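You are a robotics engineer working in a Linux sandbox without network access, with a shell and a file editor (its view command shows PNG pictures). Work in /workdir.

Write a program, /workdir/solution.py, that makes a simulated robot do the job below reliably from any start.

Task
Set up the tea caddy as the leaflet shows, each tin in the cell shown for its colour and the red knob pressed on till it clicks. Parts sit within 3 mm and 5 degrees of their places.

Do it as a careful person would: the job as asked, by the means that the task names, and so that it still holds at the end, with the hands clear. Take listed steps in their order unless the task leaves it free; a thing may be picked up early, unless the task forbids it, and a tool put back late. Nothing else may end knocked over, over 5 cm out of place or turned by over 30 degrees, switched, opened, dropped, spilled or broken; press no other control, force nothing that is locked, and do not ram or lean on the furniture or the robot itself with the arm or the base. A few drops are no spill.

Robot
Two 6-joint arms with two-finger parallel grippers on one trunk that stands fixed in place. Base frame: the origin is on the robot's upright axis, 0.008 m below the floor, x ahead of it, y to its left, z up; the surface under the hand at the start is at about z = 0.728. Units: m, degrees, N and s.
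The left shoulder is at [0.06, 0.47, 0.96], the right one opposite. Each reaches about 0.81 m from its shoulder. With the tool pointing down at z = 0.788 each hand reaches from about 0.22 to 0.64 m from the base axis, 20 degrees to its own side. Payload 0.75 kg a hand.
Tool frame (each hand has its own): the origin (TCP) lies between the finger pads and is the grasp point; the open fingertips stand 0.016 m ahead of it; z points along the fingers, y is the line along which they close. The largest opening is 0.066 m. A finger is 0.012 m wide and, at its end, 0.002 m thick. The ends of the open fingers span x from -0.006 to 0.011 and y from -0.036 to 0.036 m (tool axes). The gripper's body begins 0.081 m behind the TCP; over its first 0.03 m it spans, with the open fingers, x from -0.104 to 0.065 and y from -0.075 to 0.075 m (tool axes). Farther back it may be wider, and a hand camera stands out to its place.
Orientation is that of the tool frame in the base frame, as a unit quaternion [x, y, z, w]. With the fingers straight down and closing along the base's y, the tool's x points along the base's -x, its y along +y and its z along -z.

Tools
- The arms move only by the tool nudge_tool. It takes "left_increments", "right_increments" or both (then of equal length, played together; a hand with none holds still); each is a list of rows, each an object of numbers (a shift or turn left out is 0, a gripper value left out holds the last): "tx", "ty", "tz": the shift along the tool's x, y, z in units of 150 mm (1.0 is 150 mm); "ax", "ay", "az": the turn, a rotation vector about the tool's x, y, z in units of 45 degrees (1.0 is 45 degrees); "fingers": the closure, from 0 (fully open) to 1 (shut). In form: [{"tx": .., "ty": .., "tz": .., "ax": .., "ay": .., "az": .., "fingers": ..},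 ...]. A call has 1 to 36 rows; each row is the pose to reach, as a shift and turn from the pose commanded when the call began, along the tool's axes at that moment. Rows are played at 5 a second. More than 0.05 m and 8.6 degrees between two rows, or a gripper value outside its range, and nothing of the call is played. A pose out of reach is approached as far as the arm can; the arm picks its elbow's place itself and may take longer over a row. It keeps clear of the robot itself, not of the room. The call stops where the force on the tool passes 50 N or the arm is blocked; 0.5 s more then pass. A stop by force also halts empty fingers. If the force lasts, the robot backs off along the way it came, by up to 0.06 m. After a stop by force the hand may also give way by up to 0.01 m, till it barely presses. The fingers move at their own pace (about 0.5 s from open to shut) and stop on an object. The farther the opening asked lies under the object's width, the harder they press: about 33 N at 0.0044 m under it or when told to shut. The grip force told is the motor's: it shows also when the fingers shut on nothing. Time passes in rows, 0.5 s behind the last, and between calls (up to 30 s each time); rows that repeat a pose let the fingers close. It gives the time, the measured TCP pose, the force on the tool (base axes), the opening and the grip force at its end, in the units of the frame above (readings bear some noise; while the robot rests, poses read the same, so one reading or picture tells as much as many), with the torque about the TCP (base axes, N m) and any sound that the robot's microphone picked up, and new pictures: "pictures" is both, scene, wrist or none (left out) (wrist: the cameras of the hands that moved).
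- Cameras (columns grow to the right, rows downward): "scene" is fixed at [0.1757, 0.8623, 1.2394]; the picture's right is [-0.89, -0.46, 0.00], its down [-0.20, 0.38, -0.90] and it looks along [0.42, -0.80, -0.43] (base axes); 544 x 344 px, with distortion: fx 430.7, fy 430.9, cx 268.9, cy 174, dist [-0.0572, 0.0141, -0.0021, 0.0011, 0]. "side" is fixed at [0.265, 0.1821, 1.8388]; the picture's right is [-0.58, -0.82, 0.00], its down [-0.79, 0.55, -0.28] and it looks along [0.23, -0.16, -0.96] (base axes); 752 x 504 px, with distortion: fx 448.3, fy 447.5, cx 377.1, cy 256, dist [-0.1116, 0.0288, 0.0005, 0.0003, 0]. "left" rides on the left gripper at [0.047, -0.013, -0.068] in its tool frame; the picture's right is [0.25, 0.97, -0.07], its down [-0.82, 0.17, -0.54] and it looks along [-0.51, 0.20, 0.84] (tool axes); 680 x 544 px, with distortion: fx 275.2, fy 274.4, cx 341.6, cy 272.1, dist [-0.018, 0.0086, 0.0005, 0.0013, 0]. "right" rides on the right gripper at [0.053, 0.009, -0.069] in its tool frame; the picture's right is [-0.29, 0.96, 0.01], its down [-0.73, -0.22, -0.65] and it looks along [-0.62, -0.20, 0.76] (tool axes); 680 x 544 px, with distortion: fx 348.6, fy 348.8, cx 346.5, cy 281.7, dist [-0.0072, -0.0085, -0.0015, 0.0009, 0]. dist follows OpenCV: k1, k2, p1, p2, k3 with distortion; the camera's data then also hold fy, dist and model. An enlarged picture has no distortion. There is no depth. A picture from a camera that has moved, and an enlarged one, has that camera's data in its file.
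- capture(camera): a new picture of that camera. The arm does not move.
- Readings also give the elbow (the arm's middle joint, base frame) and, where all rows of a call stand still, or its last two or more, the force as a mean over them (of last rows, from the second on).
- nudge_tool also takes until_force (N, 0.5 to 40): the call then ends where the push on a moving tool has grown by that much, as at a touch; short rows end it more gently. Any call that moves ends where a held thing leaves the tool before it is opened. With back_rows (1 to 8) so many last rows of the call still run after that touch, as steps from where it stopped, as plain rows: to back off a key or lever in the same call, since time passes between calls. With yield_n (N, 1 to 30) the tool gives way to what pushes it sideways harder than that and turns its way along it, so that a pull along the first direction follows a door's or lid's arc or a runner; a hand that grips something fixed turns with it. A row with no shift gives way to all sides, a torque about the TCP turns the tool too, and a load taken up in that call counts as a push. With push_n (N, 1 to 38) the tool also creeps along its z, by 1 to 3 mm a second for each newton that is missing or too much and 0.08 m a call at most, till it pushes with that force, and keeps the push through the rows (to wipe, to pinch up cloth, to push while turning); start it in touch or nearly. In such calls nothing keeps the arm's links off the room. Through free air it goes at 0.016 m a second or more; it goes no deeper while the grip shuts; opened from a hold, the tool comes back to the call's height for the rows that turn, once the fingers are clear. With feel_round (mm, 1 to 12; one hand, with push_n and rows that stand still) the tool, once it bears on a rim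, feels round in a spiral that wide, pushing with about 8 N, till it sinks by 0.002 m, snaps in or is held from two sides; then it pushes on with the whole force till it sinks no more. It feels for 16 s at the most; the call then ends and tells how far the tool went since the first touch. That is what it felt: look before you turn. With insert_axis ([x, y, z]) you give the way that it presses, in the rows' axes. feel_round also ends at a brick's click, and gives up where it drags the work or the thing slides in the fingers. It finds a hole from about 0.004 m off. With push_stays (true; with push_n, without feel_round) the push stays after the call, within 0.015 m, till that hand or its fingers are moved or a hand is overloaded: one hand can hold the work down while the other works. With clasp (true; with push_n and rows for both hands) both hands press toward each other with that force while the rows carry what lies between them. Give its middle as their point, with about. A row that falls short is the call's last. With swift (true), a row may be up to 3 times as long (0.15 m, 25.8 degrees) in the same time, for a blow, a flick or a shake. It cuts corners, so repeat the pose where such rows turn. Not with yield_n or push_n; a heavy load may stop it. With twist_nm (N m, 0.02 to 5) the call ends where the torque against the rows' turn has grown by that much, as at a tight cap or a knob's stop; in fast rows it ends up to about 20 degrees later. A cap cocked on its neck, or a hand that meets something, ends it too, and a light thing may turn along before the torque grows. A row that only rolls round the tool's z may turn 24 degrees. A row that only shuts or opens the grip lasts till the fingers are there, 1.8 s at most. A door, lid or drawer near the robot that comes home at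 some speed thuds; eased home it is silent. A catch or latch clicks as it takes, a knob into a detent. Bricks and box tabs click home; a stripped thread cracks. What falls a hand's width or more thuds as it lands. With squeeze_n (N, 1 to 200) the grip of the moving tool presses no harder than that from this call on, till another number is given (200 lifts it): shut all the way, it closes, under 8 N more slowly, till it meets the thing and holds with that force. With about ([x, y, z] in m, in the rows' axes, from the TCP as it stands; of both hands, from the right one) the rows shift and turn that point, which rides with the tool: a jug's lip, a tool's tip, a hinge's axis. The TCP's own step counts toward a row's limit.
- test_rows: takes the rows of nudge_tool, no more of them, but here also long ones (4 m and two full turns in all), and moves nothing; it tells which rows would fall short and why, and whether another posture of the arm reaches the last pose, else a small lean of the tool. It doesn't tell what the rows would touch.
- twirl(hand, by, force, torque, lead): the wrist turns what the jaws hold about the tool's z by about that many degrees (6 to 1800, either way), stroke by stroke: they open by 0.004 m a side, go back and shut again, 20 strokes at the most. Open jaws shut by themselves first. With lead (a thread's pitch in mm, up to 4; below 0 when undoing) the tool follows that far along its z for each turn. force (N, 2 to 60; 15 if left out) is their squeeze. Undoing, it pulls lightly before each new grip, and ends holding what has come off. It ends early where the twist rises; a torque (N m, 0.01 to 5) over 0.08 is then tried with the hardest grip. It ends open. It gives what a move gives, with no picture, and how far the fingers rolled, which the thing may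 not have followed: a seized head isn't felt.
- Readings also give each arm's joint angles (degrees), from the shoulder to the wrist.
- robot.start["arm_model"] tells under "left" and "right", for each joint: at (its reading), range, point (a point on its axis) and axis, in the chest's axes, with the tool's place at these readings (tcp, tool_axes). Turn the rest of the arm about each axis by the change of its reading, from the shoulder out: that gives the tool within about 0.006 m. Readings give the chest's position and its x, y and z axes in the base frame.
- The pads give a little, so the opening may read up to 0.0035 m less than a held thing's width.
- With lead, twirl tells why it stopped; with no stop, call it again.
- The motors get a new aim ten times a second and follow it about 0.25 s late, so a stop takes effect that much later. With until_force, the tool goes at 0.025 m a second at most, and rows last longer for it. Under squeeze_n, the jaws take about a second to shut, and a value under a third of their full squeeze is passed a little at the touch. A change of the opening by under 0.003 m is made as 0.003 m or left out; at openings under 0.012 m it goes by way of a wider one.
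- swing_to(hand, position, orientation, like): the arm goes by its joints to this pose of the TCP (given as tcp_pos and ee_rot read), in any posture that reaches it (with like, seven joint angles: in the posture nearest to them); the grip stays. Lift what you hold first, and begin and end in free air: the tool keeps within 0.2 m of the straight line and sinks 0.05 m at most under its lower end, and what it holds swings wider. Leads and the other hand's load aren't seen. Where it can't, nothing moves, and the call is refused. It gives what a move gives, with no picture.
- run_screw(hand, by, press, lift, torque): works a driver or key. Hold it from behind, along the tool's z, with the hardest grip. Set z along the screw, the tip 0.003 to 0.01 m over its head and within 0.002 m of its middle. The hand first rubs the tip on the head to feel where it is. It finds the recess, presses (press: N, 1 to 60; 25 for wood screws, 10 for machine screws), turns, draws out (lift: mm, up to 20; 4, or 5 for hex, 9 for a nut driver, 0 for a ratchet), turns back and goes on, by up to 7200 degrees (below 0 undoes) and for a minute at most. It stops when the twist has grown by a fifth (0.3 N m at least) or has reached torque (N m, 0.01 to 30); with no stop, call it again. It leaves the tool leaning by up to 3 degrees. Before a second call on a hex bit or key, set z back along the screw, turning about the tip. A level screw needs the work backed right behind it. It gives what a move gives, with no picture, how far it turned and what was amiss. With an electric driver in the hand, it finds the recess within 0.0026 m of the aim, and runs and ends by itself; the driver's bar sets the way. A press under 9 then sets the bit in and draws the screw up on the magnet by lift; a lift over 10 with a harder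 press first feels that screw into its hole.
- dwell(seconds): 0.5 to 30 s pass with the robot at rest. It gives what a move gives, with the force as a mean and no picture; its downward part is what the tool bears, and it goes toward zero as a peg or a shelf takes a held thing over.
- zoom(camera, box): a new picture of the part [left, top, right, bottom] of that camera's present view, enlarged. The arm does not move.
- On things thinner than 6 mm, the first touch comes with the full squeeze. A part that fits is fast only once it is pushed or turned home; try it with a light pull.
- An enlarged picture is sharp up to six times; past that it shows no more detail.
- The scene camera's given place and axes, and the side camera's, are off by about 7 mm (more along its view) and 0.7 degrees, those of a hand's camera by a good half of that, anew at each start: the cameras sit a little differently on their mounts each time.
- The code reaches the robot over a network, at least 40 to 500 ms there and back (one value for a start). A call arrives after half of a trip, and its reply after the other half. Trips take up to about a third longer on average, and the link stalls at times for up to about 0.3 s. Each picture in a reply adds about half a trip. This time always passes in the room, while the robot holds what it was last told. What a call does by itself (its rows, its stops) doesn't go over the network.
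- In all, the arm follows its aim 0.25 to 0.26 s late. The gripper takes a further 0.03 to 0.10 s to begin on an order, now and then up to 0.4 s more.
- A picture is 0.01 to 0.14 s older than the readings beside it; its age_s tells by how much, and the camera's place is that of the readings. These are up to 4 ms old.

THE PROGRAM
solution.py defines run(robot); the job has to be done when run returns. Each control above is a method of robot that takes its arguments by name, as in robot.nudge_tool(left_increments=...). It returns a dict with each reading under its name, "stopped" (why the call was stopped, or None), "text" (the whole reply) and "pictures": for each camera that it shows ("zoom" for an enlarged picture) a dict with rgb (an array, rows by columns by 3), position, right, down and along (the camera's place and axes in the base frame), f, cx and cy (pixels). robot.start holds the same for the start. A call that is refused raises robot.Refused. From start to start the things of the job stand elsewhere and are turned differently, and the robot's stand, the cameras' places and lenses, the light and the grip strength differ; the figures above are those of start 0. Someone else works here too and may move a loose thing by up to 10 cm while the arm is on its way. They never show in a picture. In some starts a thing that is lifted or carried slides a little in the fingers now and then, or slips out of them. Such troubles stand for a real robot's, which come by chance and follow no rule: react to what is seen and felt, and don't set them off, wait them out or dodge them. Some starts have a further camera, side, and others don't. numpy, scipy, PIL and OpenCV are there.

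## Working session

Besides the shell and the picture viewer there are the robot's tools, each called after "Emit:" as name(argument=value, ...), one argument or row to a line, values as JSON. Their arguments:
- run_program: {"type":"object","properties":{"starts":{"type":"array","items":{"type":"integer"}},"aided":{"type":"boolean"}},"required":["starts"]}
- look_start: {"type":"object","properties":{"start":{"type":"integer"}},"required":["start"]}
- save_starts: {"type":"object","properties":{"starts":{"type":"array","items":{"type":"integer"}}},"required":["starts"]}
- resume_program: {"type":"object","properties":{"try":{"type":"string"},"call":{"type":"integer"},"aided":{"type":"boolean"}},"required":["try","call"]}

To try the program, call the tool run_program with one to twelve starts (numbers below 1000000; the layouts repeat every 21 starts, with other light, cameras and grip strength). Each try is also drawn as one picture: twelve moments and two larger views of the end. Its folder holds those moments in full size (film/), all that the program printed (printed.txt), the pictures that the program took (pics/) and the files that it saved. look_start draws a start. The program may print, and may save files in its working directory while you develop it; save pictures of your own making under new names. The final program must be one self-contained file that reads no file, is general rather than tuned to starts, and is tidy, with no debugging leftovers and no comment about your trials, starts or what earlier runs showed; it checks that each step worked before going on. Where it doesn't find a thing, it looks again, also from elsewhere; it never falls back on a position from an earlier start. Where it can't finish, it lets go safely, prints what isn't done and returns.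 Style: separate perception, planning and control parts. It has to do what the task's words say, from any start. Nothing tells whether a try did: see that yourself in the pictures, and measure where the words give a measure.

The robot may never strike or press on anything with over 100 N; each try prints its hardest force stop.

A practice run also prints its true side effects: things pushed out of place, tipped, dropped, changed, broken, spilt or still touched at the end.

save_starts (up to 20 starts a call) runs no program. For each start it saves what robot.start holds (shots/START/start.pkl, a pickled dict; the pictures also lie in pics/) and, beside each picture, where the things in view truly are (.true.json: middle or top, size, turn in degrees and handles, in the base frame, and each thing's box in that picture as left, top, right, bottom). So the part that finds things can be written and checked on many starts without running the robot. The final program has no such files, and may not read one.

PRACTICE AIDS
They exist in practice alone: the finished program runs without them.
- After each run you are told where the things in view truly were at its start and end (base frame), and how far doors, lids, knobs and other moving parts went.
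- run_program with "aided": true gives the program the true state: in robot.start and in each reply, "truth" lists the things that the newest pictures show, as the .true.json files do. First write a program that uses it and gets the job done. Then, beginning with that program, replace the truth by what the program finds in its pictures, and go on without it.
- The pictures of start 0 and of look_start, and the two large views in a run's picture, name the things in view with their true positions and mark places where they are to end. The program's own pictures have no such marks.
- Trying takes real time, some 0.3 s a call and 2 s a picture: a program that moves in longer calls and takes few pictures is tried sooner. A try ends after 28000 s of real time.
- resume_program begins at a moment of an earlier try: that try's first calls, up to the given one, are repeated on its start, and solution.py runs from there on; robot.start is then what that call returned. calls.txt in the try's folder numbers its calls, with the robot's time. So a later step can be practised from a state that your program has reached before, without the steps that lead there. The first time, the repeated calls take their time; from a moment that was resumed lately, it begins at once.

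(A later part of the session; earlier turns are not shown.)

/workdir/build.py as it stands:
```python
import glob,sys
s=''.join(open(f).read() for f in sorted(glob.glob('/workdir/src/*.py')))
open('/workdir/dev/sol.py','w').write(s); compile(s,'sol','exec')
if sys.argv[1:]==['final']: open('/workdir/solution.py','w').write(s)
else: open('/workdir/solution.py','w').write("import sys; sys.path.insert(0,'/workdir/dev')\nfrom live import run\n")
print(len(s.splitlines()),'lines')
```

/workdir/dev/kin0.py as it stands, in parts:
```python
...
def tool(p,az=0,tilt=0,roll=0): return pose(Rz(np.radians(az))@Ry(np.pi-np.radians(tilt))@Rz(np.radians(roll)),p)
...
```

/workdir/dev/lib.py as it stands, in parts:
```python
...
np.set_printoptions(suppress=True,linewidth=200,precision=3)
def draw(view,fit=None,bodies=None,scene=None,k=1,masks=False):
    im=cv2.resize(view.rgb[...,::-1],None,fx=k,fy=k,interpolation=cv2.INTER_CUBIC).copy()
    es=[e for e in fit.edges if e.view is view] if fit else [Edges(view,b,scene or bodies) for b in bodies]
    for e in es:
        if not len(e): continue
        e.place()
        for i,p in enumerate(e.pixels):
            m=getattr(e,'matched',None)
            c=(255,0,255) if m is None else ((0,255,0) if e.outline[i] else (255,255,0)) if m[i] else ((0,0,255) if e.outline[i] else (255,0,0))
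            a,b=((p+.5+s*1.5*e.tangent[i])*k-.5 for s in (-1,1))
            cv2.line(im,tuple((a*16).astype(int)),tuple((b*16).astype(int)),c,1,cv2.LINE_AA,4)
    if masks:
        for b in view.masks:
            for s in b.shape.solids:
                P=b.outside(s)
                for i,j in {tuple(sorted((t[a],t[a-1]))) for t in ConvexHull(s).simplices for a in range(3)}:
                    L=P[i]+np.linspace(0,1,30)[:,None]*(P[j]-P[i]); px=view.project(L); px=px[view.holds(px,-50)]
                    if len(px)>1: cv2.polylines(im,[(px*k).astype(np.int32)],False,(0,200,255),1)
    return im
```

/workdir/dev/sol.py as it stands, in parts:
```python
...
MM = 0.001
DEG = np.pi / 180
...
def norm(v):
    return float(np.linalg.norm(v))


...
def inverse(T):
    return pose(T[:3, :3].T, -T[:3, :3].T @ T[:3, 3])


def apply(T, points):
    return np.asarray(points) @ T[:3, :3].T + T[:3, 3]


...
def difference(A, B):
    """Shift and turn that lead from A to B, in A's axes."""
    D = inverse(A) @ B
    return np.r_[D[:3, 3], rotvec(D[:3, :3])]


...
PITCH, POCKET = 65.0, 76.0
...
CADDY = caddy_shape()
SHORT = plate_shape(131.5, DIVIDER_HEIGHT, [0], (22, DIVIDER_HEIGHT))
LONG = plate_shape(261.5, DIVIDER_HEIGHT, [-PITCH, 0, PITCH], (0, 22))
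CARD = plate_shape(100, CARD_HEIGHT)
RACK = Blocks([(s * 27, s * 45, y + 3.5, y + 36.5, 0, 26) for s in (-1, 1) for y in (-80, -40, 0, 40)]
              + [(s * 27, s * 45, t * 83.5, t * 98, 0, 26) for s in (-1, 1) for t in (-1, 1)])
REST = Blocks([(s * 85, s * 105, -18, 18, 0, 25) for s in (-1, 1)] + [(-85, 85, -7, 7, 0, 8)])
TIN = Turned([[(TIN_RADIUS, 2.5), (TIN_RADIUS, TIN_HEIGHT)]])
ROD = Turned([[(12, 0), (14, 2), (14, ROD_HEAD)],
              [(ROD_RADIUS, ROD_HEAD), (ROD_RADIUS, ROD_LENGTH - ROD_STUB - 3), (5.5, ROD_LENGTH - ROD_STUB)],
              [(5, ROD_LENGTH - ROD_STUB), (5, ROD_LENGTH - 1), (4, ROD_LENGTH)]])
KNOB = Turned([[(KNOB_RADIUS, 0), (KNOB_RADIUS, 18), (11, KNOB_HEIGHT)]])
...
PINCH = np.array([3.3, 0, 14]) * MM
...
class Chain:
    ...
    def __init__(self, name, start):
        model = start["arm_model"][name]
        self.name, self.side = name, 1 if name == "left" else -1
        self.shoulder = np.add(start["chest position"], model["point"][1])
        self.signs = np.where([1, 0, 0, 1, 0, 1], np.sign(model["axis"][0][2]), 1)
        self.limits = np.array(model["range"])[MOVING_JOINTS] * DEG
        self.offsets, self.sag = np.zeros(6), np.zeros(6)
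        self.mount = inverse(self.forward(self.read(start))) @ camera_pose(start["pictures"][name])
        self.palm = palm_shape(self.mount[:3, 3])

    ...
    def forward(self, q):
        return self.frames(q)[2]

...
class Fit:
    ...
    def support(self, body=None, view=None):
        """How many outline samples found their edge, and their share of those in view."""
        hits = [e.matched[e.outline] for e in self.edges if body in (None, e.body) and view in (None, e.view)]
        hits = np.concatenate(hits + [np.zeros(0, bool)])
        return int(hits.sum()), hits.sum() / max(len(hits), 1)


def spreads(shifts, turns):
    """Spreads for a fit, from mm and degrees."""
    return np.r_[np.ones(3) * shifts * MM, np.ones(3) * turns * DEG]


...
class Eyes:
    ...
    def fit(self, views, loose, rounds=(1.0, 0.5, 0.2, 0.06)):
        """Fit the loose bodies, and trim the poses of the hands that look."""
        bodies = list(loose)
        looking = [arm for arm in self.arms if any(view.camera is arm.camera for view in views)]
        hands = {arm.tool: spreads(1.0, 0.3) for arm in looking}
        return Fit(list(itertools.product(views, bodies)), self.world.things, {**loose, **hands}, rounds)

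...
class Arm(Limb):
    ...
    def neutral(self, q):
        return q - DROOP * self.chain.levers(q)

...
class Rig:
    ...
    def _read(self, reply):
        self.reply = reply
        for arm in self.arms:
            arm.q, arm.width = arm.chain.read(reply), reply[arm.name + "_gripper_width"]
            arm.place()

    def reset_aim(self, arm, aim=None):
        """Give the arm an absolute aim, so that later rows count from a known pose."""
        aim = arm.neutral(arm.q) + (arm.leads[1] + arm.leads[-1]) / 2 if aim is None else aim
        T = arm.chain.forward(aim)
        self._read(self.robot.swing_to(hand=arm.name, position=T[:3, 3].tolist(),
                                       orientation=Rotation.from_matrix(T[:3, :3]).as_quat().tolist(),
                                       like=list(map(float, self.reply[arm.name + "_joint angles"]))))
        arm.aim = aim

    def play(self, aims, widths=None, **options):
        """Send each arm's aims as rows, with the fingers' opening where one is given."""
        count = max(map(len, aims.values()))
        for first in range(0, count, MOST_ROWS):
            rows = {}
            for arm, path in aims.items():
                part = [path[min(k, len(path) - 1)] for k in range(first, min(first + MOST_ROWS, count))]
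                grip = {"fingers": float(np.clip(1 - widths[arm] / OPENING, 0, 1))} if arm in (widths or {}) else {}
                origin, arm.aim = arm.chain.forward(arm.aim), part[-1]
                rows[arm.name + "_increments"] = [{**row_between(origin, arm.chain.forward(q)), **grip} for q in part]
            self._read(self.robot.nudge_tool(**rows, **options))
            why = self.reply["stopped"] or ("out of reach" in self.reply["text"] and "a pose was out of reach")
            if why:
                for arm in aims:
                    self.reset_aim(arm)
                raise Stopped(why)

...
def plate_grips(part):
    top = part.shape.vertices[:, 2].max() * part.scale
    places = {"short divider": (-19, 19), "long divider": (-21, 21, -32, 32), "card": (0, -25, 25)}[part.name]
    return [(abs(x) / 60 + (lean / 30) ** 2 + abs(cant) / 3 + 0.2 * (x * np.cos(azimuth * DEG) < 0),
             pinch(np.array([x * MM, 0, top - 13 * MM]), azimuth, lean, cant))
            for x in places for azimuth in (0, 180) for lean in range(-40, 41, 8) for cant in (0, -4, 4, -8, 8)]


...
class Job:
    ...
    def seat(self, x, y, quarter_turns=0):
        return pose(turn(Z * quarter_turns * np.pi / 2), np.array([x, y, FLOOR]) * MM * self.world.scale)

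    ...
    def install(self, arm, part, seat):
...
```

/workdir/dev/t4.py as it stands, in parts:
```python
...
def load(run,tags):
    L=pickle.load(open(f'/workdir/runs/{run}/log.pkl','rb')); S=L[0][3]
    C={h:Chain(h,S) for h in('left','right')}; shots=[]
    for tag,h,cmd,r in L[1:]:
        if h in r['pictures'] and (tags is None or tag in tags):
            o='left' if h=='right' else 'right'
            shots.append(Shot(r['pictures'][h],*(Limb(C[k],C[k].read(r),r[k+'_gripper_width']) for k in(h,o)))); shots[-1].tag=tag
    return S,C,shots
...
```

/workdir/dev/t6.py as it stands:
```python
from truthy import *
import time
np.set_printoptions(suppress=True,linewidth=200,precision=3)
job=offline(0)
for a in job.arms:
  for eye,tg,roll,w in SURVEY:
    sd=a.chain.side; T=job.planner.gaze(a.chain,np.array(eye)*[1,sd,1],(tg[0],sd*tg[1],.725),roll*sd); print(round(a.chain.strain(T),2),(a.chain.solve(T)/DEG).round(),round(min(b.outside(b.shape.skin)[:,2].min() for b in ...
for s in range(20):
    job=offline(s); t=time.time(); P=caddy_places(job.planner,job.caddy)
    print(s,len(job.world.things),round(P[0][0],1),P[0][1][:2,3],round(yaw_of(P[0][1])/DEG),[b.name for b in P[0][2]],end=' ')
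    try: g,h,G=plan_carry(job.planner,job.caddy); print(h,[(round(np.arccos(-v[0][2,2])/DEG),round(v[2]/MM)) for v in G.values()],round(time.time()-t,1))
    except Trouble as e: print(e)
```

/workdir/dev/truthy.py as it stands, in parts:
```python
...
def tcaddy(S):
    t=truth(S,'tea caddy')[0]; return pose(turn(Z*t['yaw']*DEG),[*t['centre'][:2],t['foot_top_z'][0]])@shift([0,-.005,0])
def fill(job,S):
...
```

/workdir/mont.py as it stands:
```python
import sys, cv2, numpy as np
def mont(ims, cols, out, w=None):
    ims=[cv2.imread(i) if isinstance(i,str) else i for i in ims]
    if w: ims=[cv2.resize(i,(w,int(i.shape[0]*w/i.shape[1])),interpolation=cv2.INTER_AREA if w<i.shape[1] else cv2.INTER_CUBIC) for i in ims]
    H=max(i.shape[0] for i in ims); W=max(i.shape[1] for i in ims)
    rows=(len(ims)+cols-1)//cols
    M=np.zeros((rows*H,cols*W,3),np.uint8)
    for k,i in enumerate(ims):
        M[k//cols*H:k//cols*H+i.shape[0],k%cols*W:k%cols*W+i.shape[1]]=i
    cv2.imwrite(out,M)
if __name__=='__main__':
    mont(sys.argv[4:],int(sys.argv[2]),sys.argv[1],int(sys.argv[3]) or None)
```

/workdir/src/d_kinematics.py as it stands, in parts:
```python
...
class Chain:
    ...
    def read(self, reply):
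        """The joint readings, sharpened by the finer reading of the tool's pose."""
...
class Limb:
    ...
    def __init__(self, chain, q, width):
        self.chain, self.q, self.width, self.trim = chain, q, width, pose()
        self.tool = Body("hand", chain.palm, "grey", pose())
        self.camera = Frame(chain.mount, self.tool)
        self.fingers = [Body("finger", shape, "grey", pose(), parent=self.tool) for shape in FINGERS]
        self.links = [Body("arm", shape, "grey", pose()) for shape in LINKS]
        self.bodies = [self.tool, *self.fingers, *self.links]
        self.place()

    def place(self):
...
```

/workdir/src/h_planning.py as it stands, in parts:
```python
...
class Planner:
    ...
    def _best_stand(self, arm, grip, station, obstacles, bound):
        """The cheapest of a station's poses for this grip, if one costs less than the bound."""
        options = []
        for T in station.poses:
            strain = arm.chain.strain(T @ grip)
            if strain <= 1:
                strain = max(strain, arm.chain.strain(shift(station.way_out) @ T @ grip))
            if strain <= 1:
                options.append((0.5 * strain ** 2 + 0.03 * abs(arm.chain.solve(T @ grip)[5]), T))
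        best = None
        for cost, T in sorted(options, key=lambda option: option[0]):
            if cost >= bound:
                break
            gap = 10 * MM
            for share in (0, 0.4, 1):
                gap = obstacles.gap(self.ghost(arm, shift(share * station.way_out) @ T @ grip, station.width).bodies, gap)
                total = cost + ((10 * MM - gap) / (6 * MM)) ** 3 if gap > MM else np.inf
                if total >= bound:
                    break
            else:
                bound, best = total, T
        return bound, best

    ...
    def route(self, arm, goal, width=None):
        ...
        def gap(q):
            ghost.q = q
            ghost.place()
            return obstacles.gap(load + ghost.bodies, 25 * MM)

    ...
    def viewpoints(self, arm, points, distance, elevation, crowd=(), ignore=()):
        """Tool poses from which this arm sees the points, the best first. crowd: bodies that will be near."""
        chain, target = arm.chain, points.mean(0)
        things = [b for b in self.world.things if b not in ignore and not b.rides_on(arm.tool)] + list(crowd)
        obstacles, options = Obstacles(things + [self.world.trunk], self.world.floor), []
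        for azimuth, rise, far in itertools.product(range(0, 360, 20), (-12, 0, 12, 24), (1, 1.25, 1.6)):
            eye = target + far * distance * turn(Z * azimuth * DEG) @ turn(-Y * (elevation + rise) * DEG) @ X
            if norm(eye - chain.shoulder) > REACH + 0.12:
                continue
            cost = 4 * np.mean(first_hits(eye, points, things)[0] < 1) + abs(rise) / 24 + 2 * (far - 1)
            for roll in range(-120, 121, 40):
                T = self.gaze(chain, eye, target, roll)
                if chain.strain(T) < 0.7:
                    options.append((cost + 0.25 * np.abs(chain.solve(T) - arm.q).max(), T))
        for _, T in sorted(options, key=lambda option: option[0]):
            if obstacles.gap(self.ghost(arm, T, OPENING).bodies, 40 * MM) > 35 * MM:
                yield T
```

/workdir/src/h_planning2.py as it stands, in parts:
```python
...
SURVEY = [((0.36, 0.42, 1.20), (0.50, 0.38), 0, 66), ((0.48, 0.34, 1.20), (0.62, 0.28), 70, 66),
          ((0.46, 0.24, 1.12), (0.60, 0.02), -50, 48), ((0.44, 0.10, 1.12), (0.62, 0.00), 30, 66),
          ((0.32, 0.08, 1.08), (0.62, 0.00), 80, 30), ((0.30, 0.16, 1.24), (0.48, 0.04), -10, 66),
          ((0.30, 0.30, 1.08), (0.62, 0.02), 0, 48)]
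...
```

```bash
cd /workdir && python3 - <<'E'
p='src/d_kinematics.py'; s=open(p).read()
s=s.replace('''*self.links]
''','''*self.links]
        self.outer = [self.tool, *self.fingers, self.links[1]]
''')
open(p,'w').write(s)
p='src/h_planning.py'; s=open(p).read()
s=s.replace('station.width).bodies','station.width).outer').replace('ghost.bodies','ghost.outer').replace('OPENING).bodies','OPENING).outer')
open(p,'w').write(s)
p='src/h_planning2.py'; s=open(p).read()
s=s.replace('(0.44, 0.10, 1.12)','(0.39, 0.14, 1.10)').replace('(0.30, 0.16, 1.24)','(0.27, 0.22, 1.21)')
open(p,'w').write(s)
E
python3 build.py; cd dev; python3 t6.py | cut -c1-90 | awk 'NR>14 || $1>0'
```

```text
1347 lines
0.06 [ 33.  27.  52.   1.  92. -45.] 1.038
0 18 3.2 [0.265 0.02 ] -90 [] 0.06 [(28, 11), (21, 11)] 0.8
1 18 1.6 [0.285 0.04 ] -90 [] 0.11 [(21, 11), (28, 11)] 0.9
2 18 0.4 [0.285 0.   ] -90 [] 0.06 [(28, 10), (21, 44)] 0.8
3 18 0.1 [0.285 0.02 ] -90 [] 0.1 [(21, 9), (28, 41)] 0.8
4 18 1.2 [0.295 0.   ] -90 ['knob'] 0.06 [(14, 10), (49, 10)] 0.7
5 18 0.4 [0.285 0.02 ] -90 [] 0.06 [(14, 10), (28, 10)] 0.8
6 18 0.6 [0.285 0.02 ] -90 [] 0.06 [(21, 10), (7, 10)] 0.9
7 18 1.1 [0.275 0.04 ] -90 [] 0.05 [(7, 9), (35, 9)] 0.8
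8 18 0.2 [0.295 0.   ] -90 [] 0.06 [(21, 10), (42, 45)] 0.6
9 18 1.9 [0.275 0.   ] -90 [] 0.11 [(28, 10), (14, 10)] 0.9
10 18 2.5 [0.265 0.02 ] -90 [] 0.06 [(28, 10), (7, 10)] 0.9
11 18 2.2 [0.275 0.   ] -90 [] 0.11 [(21, 11), (42, 11)] 0.8
12 18 1.6 [0.275 0.02 ] -90 [] 0.06 [(28, 11), (14, 11)] 0.9
13 18 0.4 [0.285 0.02 ] -90 [] 0.06 [(42, 10), (0, 10)] 0.9
14 18 0.8 [0.275 0.   ] -90 [] 0.05 [(35, 10), (14, 10)] 0.9
15 18 1.5 [0.275 0.   ] -90 [] 0.06 [(21, 11), (7, 11)] 1.0
16 18 0.2 [0.285 0.   ] -90 [] 0.05 [(35, 9), (14, 9)] 0.9
17 18 2.2 [0.265 0.02 ] -90 [] 0.06 [(49, 10), (0, 10)] 0.8
18 18 1.8 [0.285 0.   ] -90 ['knob'] 0.06 [(14, 10), (21, 10)] 0.9
19 18 1.0 [0.275 0.   ] -90 [] 0.05 [(28, 9), (14, 9)] 0.9
```

```bash
cd /workdir/dev && cat > hooks.py <<'E'
import sys,pickle,glob,time,traceback,functools
import sol; from truthy import *
sys.path.insert(0,'/workdir'); from mont import mont
np.set_printoptions(suppress=True,linewidth=200,precision=1)
_l=open('/workdir/dev/lib.py').read(); exec(_l[_l.index('def draw'):])
class G: n=0; t=0; log=None; truth=None; pics=True; job=None
def log(*a): print(f'{G.n} {G.t:.0f}s',*a,file=G.log,flush=True)
def v(x): return '['+' '.join(f'{k:.1f}' for k in x)+']'
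U=spreads(1,1)
class Proxy:
    def __init__(s,r): s.r=r; s.start=r.start; s.Refused=r.Refused
    def __getattr__(s,k):
        if k.startswith('__'): raise AttributeError(k)
        def f(**kw):
            G.n+=1; r=getattr(s.r,k)(**kw); G.t=r.get('time',G.t)
            if r.get('truth'): G.truth=r['truth']
            odd={k:x for k,x in r.items() if not any(w in k for w in('left_','right_','allow a turn','chest','truth','pictures','text','time')) and x is not None}
            if odd and k in('nudge_tool','swing_to','dwell'): log('!!',odd)
            return r
        return f
    def __reduce__(s): return (int,())
def wrapm(cls,name,after=None,before=None):
    f=getattr(cls,name)
    @functools.wraps(f)
    def g(self,*a,**k):
        c=before(self,*a,**k) if before else None
        r=f(self,*a,**k)
        if after: after(self,r,c,*a,**k)
        return r
    setattr(cls,name,g)
def a_play(rig,r,c,aims,widths=None,**k):
    who=[f.name for f in traceback.extract_stack()[:-2] if f.name not in('g','follow')][-1]
    for a in aims: log('   .',who,a.name[0],len(aims[a]),v(a.tool.p/MM),'over',v((a.chain.forward(a.aim)-a.chain.forward(a.neutral(a.q)))[:3,3]/MM),'w',round(a.width/MM,1),'F',v(rig.reply[a.name+'_force']))
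wrapm(Rig,'play',a_play)
def a_settle(rig,r,n,arm,goal,within=0,point=PINCH,*a,**k): log('  settle',G.n-n,v((apply(arm.tool.T,point)-apply(goal,point))/MM),v(difference(goal,arm.tool.T)[3:]/DEG))
wrapm(Rig,'settle',a_settle,lambda *a,**k:G.n)
def a_feed(rig,r,n,arm,goal,way,point=PINCH,*a,**k): log('  feed',G.n-n,v((apply(arm.tool.T,point)-apply(goal,point))/MM))
wrapm(Rig,'feed',a_feed,lambda *a,**k:G.n)
def a_fit(eyes,fit,c,views,loose,*a,**k):
    who=[f.name for f in traceback.extract_stack()[:-2] if f.name not in('g','track')][-1]
    log('  fit',who,*[f'| {f.name} {"%d %.2f"%fit.support(f) if f in loose else ""} {v(difference(s,f.local)/U)}' for f,s in zip(fit.frames,fit.starts)])
    if G.pics: mont([draw(x,fit) for x in views],min(len(views),3),f'fit_{G.n:04d}.jpg')
wrapm(Eyes,'fit',a_fit)
def announce(name):
    def before(job,*a,**k): log(name.upper(),*[x.name for x in a if hasattr(x,'name')])
    wrapm(Job,name,None,before)
def checkpoint(job,step):
    pickle.dump((job,step,G.n),open(f'ck_{G.t:.1f}_{G.n}.pkl','wb')); log('CHECKPOINT',step)
def begin(robot):
    G.log=open('log.txt','w'); P=Proxy(robot); step=0
    if robot.start.get('time',1)>0:
        for f in sorted(glob.glob(f'/workdir/runs/*/ck_{robot.start["time"]:.1f}_*.pkl'))[::-1]:
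            job,step,G.n=pickle.load(open(f,'rb'))
            if norm(np.subtract(job.rig.reply['left_tcp_pos'],robot.start['left_tcp_pos']))<.002: break
        job.rig.robot=job.eyes.robot=P
        for b in job.world.things:
            b.shape={'caddy':CADDY,'knob':KNOB,'rod':ROD,'card':CARD,'short divider':SHORT,'long divider':LONG,'rack':RACK,'rest':REST}.get(b.name,TIN)
    else: job=Job(P)
    G.job=job; return P,job,step
E
cat > live.py <<'E'
from hooks import *
for n in ['survey','carry_caddy','install','watch','take','let_go']: announce(n)
def run(robot):
    P,job,step=begin(robot); S=robot.start
    def full():
        T={}
        for c in('side','scene'):
            for t in P.capture(camera=c)['truth']: T[t['name']+str(t['centre'])]=t
        return dict(truth=list(T.values()))
    sol.find_caddy=lambda shots,w: tcaddy(S)
    def things(job,shots): fill(job,full()); pickle.dump(shots,open('shots.pkl','wb'))
    sol.find_things=things
    def inst(arm,part,*seat):
        s=job.seat(*seat); job.install(arm,part,s); d=inverse(s)@part.local
        print(part.name,G.n,v(d[:3,3]/MM),v(d[:2,2]/DEG),end='; ')
    steps=[job.survey,job.carry_caddy]+[lambda k=k:inst(job.left,sorted([b for b in job.shorts if b.parent is None],key=lambda b:b.p[0])[0],(1-k)*PITCH,0,1) for k in range(3)]
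    steps+=[lambda:inst(job.left,job.long,0,0),lambda:inst(job.left,job.card,0,POCKET)]
    try:
        for k in range(step,len(steps)):
            steps[k](); job.rig._read(P.dwell(seconds=.5)); checkpoint(job,k+1)
    except Exception: log(traceback.format_exc()); print(traceback.format_exc()[-600:])
E
```

```text
(no output)
```

Emit:
run_program(
  starts=[0,5],
  aided=true,
)

```text
start 0: the program ran to its end; ended at 246 s after 176 calls; force stops 0; side effects: tea long is still touched; picture: runs/013_start0/film.png
truly, at the start (base frame, m): tea caddy middle [0.593, -0.031, 0.812], turned -86.0 degrees; short divider middle [0.392, 0.352, 0.76], turned -93.0 degrees; short divider middle [0.435, 0.35, 0.76], turned -93.0 degrees; short divider middle [0.477, 0.348, 0.76], turned -93.0 degrees; long divider middle [0.52, 0.346, 0.76], turned -93.0 degrees; tea menu card middle [0.562, 0.344, 0.798], turned -93.0 degrees; assam tea tin middle [0.436, -0.408, 0.774], turned -80.0 degrees; green tea tin middle [0.694, -0.243, 0.774], turned -101.0 degrees; chamomile tea tin middle [0.569, -0.23, 0.774], turned -109.0 degrees; mint tea tin middle [0.544, -0.38, 0.774], turned -92.0 degrees; rooibos tea tin middle [0.514, -0.31, 0.774], turned -72.0 degrees; berry tea tin middle [0.353, -0.251, 0.774], turned -64.0 degrees; jasmine tea tin middle [0.63, -0.431, 0.774], turned -91.0 degrees; chai tea tin middle [0.68, -0.339, 0.774], turned -92.0 degrees; caddy handle middle [0.407, 0.02, 0.754], turned 167.0 degrees; handle knob middle [0.484, -0.215, 0.739], turned -127.0 degrees
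truly, at the end (base frame, m): tea caddy middle [0.272, 0.017, 0.812], turned -90.0 degrees; short divider middle [0.266, -0.052, 0.76], turned 0.0 degrees; short divider middle [0.266, 0.016, 0.76], turned 0.0 degrees; short divider middle [0.267, 0.085, 0.76], turned 0.0 degrees; long divider middle [0.519, 0.344, 0.795], turned -92.0 degrees; tea menu card middle [0.559, 0.328, 0.818], turned -91.0 degrees; assam tea tin middle [0.436, -0.408, 0.774], turned -80.0 degrees; green tea tin middle [0.694, -0.243, 0.774], turned -101.0 degrees; chamomile tea tin middle [0.569, -0.23, 0.774], turned -109.0 degrees; mint tea tin middle [0.544, -0.38, 0.774], turned -92.0 degrees; rooibos tea tin middle [0.514, -0.31, 0.774], turned -72.0 degrees; berry tea tin middle [0.353, -0.251, 0.774], turned -64.0 degrees; jasmine tea tin middle [0.63, -0.431, 0.774], turned -91.0 degrees; chai tea tin middle [0.68, -0.339, 0.774], turned -92.0 degrees; caddy handle middle [0.407, 0.02, 0.754], turned 167.0 degrees; handle knob middle [0.484, -0.215, 0.739], turned -127.0 degrees
short divider 95 [-0.3 2.9 1.3] [-0.1 -2.9]; short divider 134 [0.3 -0.5 1.7] [-0.0 -0.1]; short divider 166 [1.2 -1.5 -0.4] [-0.4 1.2]; b.left,job.card,0,POCKET)]
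                   ~~~~^^^^^^^^^^^^^^^^^^^^^^^
  File "/workdir/dev/live.py", line 14, in inst
    s=job.seat(*seat); job.install(arm,part,s); d=inverse(s)@part.local
                       ~~~~~~~~~~~^^^^^^^^^^^^
  File "/workdir/dev/hooks.py", line 27, in g
    r=f(self,*a,**k)
  File "/workdir/dev/sol.py", line 1332, in install
    self.travel(arm, goal(depth + 18 * MM))
    ~~~~~~~~~~~^^^^^^^^^^^^^^^^^^^^^^^^^^^^
  File "/workdir/dev/sol.py", line 1180, in travel
    raise Trouble(f"no free way for the {arm.name} hand")
sol.Trouble: no free way for the left hand

start 5: the program ran to its end; ended at 335 s after 198 calls; force stops 0; side effects: tea long is still touched; picture: runs/013_start5/film.png
truly, at the start (base frame, m): tea caddy middle [0.595, 0.037, 0.805], turned -85.0 degrees; short divider middle [0.477, 0.41, 0.756], turned -97.0 degrees; short divider middle [0.516, 0.405, 0.756], turned -97.0 degrees; short divider middle [0.556, 0.395, 0.756], turned -96.0 degrees; long divider middle [0.596, 0.392, 0.756], turned -98.0 degrees; tea menu card middle [0.636, 0.39, 0.792], turned -97.0 degrees; assam tea tin middle [0.576, -0.336, 0.768], turned -106.0 degrees; green tea tin middle [0.69, -0.16, 0.768], turned -83.0 degrees; chamomile tea tin middle [0.703, -0.347, 0.768], turned -98.0 degrees; mint tea tin middle [0.605, -0.151, 0.768], turned -124.0 degrees; rooibos tea tin middle [0.52, -0.19, 0.768], turned -90.0 degrees; berry tea tin middle [0.47, -0.251, 0.768], turned -32.0 degrees; jasmine tea tin middle [0.385, -0.266, 0.768], turned -161.0 degrees; chai tea tin middle [0.542, -0.263, 0.768], turned -109.0 degrees; caddy handle middle [0.432, 0.097, 0.75], turned -2.0 degrees; handle knob middle [0.397, -0.116, 0.736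], turned -109.0 degrees
truly, at the end (base frame, m): tea caddy middle [0.29, 0.019, 0.805], turned -90.0 degrees; short divider middle [0.284, -0.045, 0.756], turned 0.0 degrees; short divider middle [0.283, 0.019, 0.756], turned 0.0 degrees; short divider middle [0.284, 0.085, 0.756], turned -180.0 degrees; long divider middle [0.597, 0.39, 0.793], turned -97.0 degrees; tea menu card middle [0.658, 0.243, 0.728], turned -102.0 degrees; assam tea tin middle [0.576, -0.336, 0.768], turned -106.0 degrees; green tea tin middle [0.69, -0.16, 0.768], turned -83.0 degrees; chamomile tea tin middle [0.703, -0.347, 0.768], turned -98.0 degrees; mint tea tin middle [0.605, -0.151, 0.768], turned -124.0 degrees; rooibos tea tin middle [0.52, -0.19, 0.768], turned -90.0 degrees; berry tea tin middle [0.47, -0.251, 0.768], turned -32.0 degrees; jasmine tea tin middle [0.385, -0.266, 0.768], turned -161.0 degrees; chai tea tin middle [0.542, -0.263, 0.768], turned -109.0 degrees; caddy handle middle [0.432, 0.097, 0.75], turned -2.0 degrees; handle knob middle [0.397, -0.116, 0.736], turned -109.0 degrees
short divider 109 [-0.8 2.4 0.9] [-0.2 -2.0]; short divider 148 [-0.8 3.6 1.4] [-0.0 -4.6]; short divider 188 [0.5 0.6 0.3] [0.1 0.2]; b.left,job.card,0,POCKET)]
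                   ~~~~^^^^^^^^^^^^^^^^^^^^^^^
  File "/workdir/dev/live.py", line 14, in inst
    s=job.seat(*seat); job.install(arm,part,s); d=inverse(s)@part.local
                       ~~~~~~~~~~~^^^^^^^^^^^^
  File "/workdir/dev/hooks.py", line 27, in g
    r=f(self,*a,**k)
  File "/workdir/dev/sol.py", line 1332, in install
    self.travel(arm, goal(depth + 18 * MM))
    ~~~~~~~~~~~^^^^^^^^^^^^^^^^^^^^^^^^^^^^
  File "/workdir/dev/sol.py", line 1180, in travel
    raise Trouble(f"no free way for the {arm.name} hand")
sol.Trouble: no free way for the left hand
```

```bash
cd /workdir && ls -la . src dev runs && wc -l src/*.py dev/*.py
```

```text
.:
total 64
drwxr-xr-x 10 agent agent 4096 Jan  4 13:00 .
drwxr-xr-x 22 root  root  4096 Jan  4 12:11 ..
-rw-r--r--  1 agent agent   43 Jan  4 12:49 .gitignore
drwxr-xr-x  2 agent agent 4096 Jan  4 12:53 __pycache__
-rw-r--r--  1 agent agent  379 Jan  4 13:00 build.py
drwxr-xr-x  3 agent agent 4096 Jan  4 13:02 dev
-rw-r--r--  1 agent agent  642 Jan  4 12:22 mont.py
drwxr-xr-x  2 agent agent 4096 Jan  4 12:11 pics
drwxr-xr-x 21 agent agent 4096 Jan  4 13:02 runs
drwxr-xr-x 42 agent agent 4096 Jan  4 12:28 shots
-rw-r--r--  1 agent agent   67 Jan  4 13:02 solution.py
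drwxr-xr-x  2 agent agent 4096 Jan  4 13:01 src
drwxr-xr-x  3 agent agent 4096 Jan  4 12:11 start0
drwxr-xr-x  2 agent agent 4096 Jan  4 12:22 v

dev:
total 308
drwxr-xr-x  3 agent agent   4096 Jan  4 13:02 .
drwxr-xr-x 10 agent agent   4096 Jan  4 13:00 ..
drwxr-xr-x  2 agent agent   4096 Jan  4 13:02 __pycache__
-rw-r--r--  1 agent agent   1360 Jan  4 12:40 cal1.py
-rw-r--r--  1 agent agent   3797 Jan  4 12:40 cal2.py
-rw-r--r--  1 agent agent   1728 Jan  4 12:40 cal3.py
-rw-r--r--  1 agent agent 151928 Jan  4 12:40 calposes.pkl
-rw-r--r--  1 agent agent    574 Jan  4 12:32 cam0.py
-rw-r--r--  1 agent agent   1412 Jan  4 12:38 fing1.py
-rw-r--r--  1 agent agent   3804 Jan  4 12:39 fing2.py
-rw-r--r--  1 agent agent   3400 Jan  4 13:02 hooks.py
-rw-r--r--  1 agent agent   2901 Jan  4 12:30 kin0.py
-rw-r--r--  1 agent agent   1401 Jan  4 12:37 lib.py
-rw-r--r--  1 agent agent   1164 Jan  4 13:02 live.py
-rw-r--r--  1 agent agent   1722 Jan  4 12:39 mounts.pkl
-rw-r--r--  1 agent agent    590 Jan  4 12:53 plot.py
-rw-r--r--  1 agent agent  64609 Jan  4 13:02 sol.py
-rw-r--r--  1 agent agent    791 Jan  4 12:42 stiff.py
-rw-r--r--  1 agent agent    682 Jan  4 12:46 t1.py
-rw-r--r--  1 agent agent   1266 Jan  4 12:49 t2.py
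-rw-r--r--  1 agent agent   1324 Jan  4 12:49 t3.py
-rw-r--r--  1 agent agent   1843 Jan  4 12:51 t4.py
-rw-r--r--  1 agent agent   2817 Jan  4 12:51 t5.py
-rw-r--r--  1 agent agent    827 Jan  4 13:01 t6.py
-rw-r--r--  1 agent agent   1835 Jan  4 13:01 truthy.py

runs:
total 84
drwxr-xr-x 21 agent agent 4096 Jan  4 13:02 .
drwxr-xr-x 10 agent agent 4096 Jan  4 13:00 ..
drwxr-xr-x  4 agent agent 4096 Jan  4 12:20 002_start0
drwxr-xr-x  4 agent agent 4096 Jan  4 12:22 003_start0
drwxr-xr-x  4 agent agent 4096 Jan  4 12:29 005_start0
drwxr-xr-x  4 agent agent 4096 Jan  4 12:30 006_start0
drwxr-xr-x  4 agent agent 4096 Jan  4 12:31 007_start0
drwxr-xr-x  4 agent agent 4096 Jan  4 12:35 008_start0
drwxr-xr-x  4 agent agent 4096 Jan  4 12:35 008_start21
drwxr-xr-x  4 agent agent 4096 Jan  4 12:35 008_start42
drwxr-xr-x  4 agent agent 4096 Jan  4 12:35 008_start63
drwxr-xr-x  4 agent agent 4096 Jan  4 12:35 008_start84
drwxr-xr-x  4 agent agent 4096 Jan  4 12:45 009_start1
drwxr-xr-x  4 agent agent 4096 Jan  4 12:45 009_start17
drwxr-xr-x  4 agent agent 4096 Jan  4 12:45 009_start7
drwxr-xr-x  4 agent agent 4096 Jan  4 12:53 010_start0
drwxr-xr-x  4 agent agent 4096 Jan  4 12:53 010_start7
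drwxr-xr-x  4 agent agent 4096 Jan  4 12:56 011_start0
drwxr-xr-x  4 agent agent 4096 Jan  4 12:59 012_start0
drwxr-xr-x  4 agent agent 4096 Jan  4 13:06 013_start0
drwxr-xr-x  4 agent agent 4096 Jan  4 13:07 013_start5

src:
total 88
drwxr-xr-x  2 agent agent  4096 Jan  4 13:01 .
drwxr-xr-x 10 agent agent  4096 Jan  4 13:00 ..
-rw-r--r--  1 agent agent  2313 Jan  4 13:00 a_geometry.py
-rw-r--r--  1 agent agent  7308 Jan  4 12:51 b_shapes.py
-rw-r--r--  1 agent agent  3833 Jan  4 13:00 c_parts.py
-rw-r--r--  1 agent agent  5010 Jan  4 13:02 d_kinematics.py
-rw-r--r--  1 agent agent 10957 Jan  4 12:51 e_vision.py
-rw-r--r--  1 agent agent  3401 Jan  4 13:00 f_calibration.py
-rw-r--r--  1 agent agent  2470 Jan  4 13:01 g_tracking.py
-rw-r--r--  1 agent agent  9192 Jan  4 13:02 h_planning.py
-rw-r--r--  1 agent agent  2817 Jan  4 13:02 h_planning2.py
-rw-r--r--  1 agent agent  7414 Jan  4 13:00 i_control.py
-rw-r--r--  1 agent agent  9894 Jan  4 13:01 j_job.py
   104 src/a_geometry.py
   144 src/b_shapes.py
    66 src/c_parts.py
   103 src/d_kinematics.py
   206 src/e_vision.py
    76 src/f_calibration.py
    52 src/g_tracking.py
   183 src/h_planning.py
    49 src/h_planning2.py
   151 src/i_control.py
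   213 src/j_job.py
    24 dev/cal1.py
    47 dev/cal2.py
    25 dev/cal3.py
     8 dev/cam0.py
    27 dev/fing1.py
    60 dev/fing2.py
    59 dev/hooks.py
    45 dev/kin0.py
    24 dev/lib.py
    21 dev/live.py
     9 dev/plot.py
  1347 dev/sol.py
    15 dev/stiff.py
    14 dev/t1.py
    18 dev/t2.py
    16 dev/t3.py
    31 dev/t4.py
    36 dev/t5.py
    12 dev/t6.py
    27 dev/truthy.py
  3212 total
```

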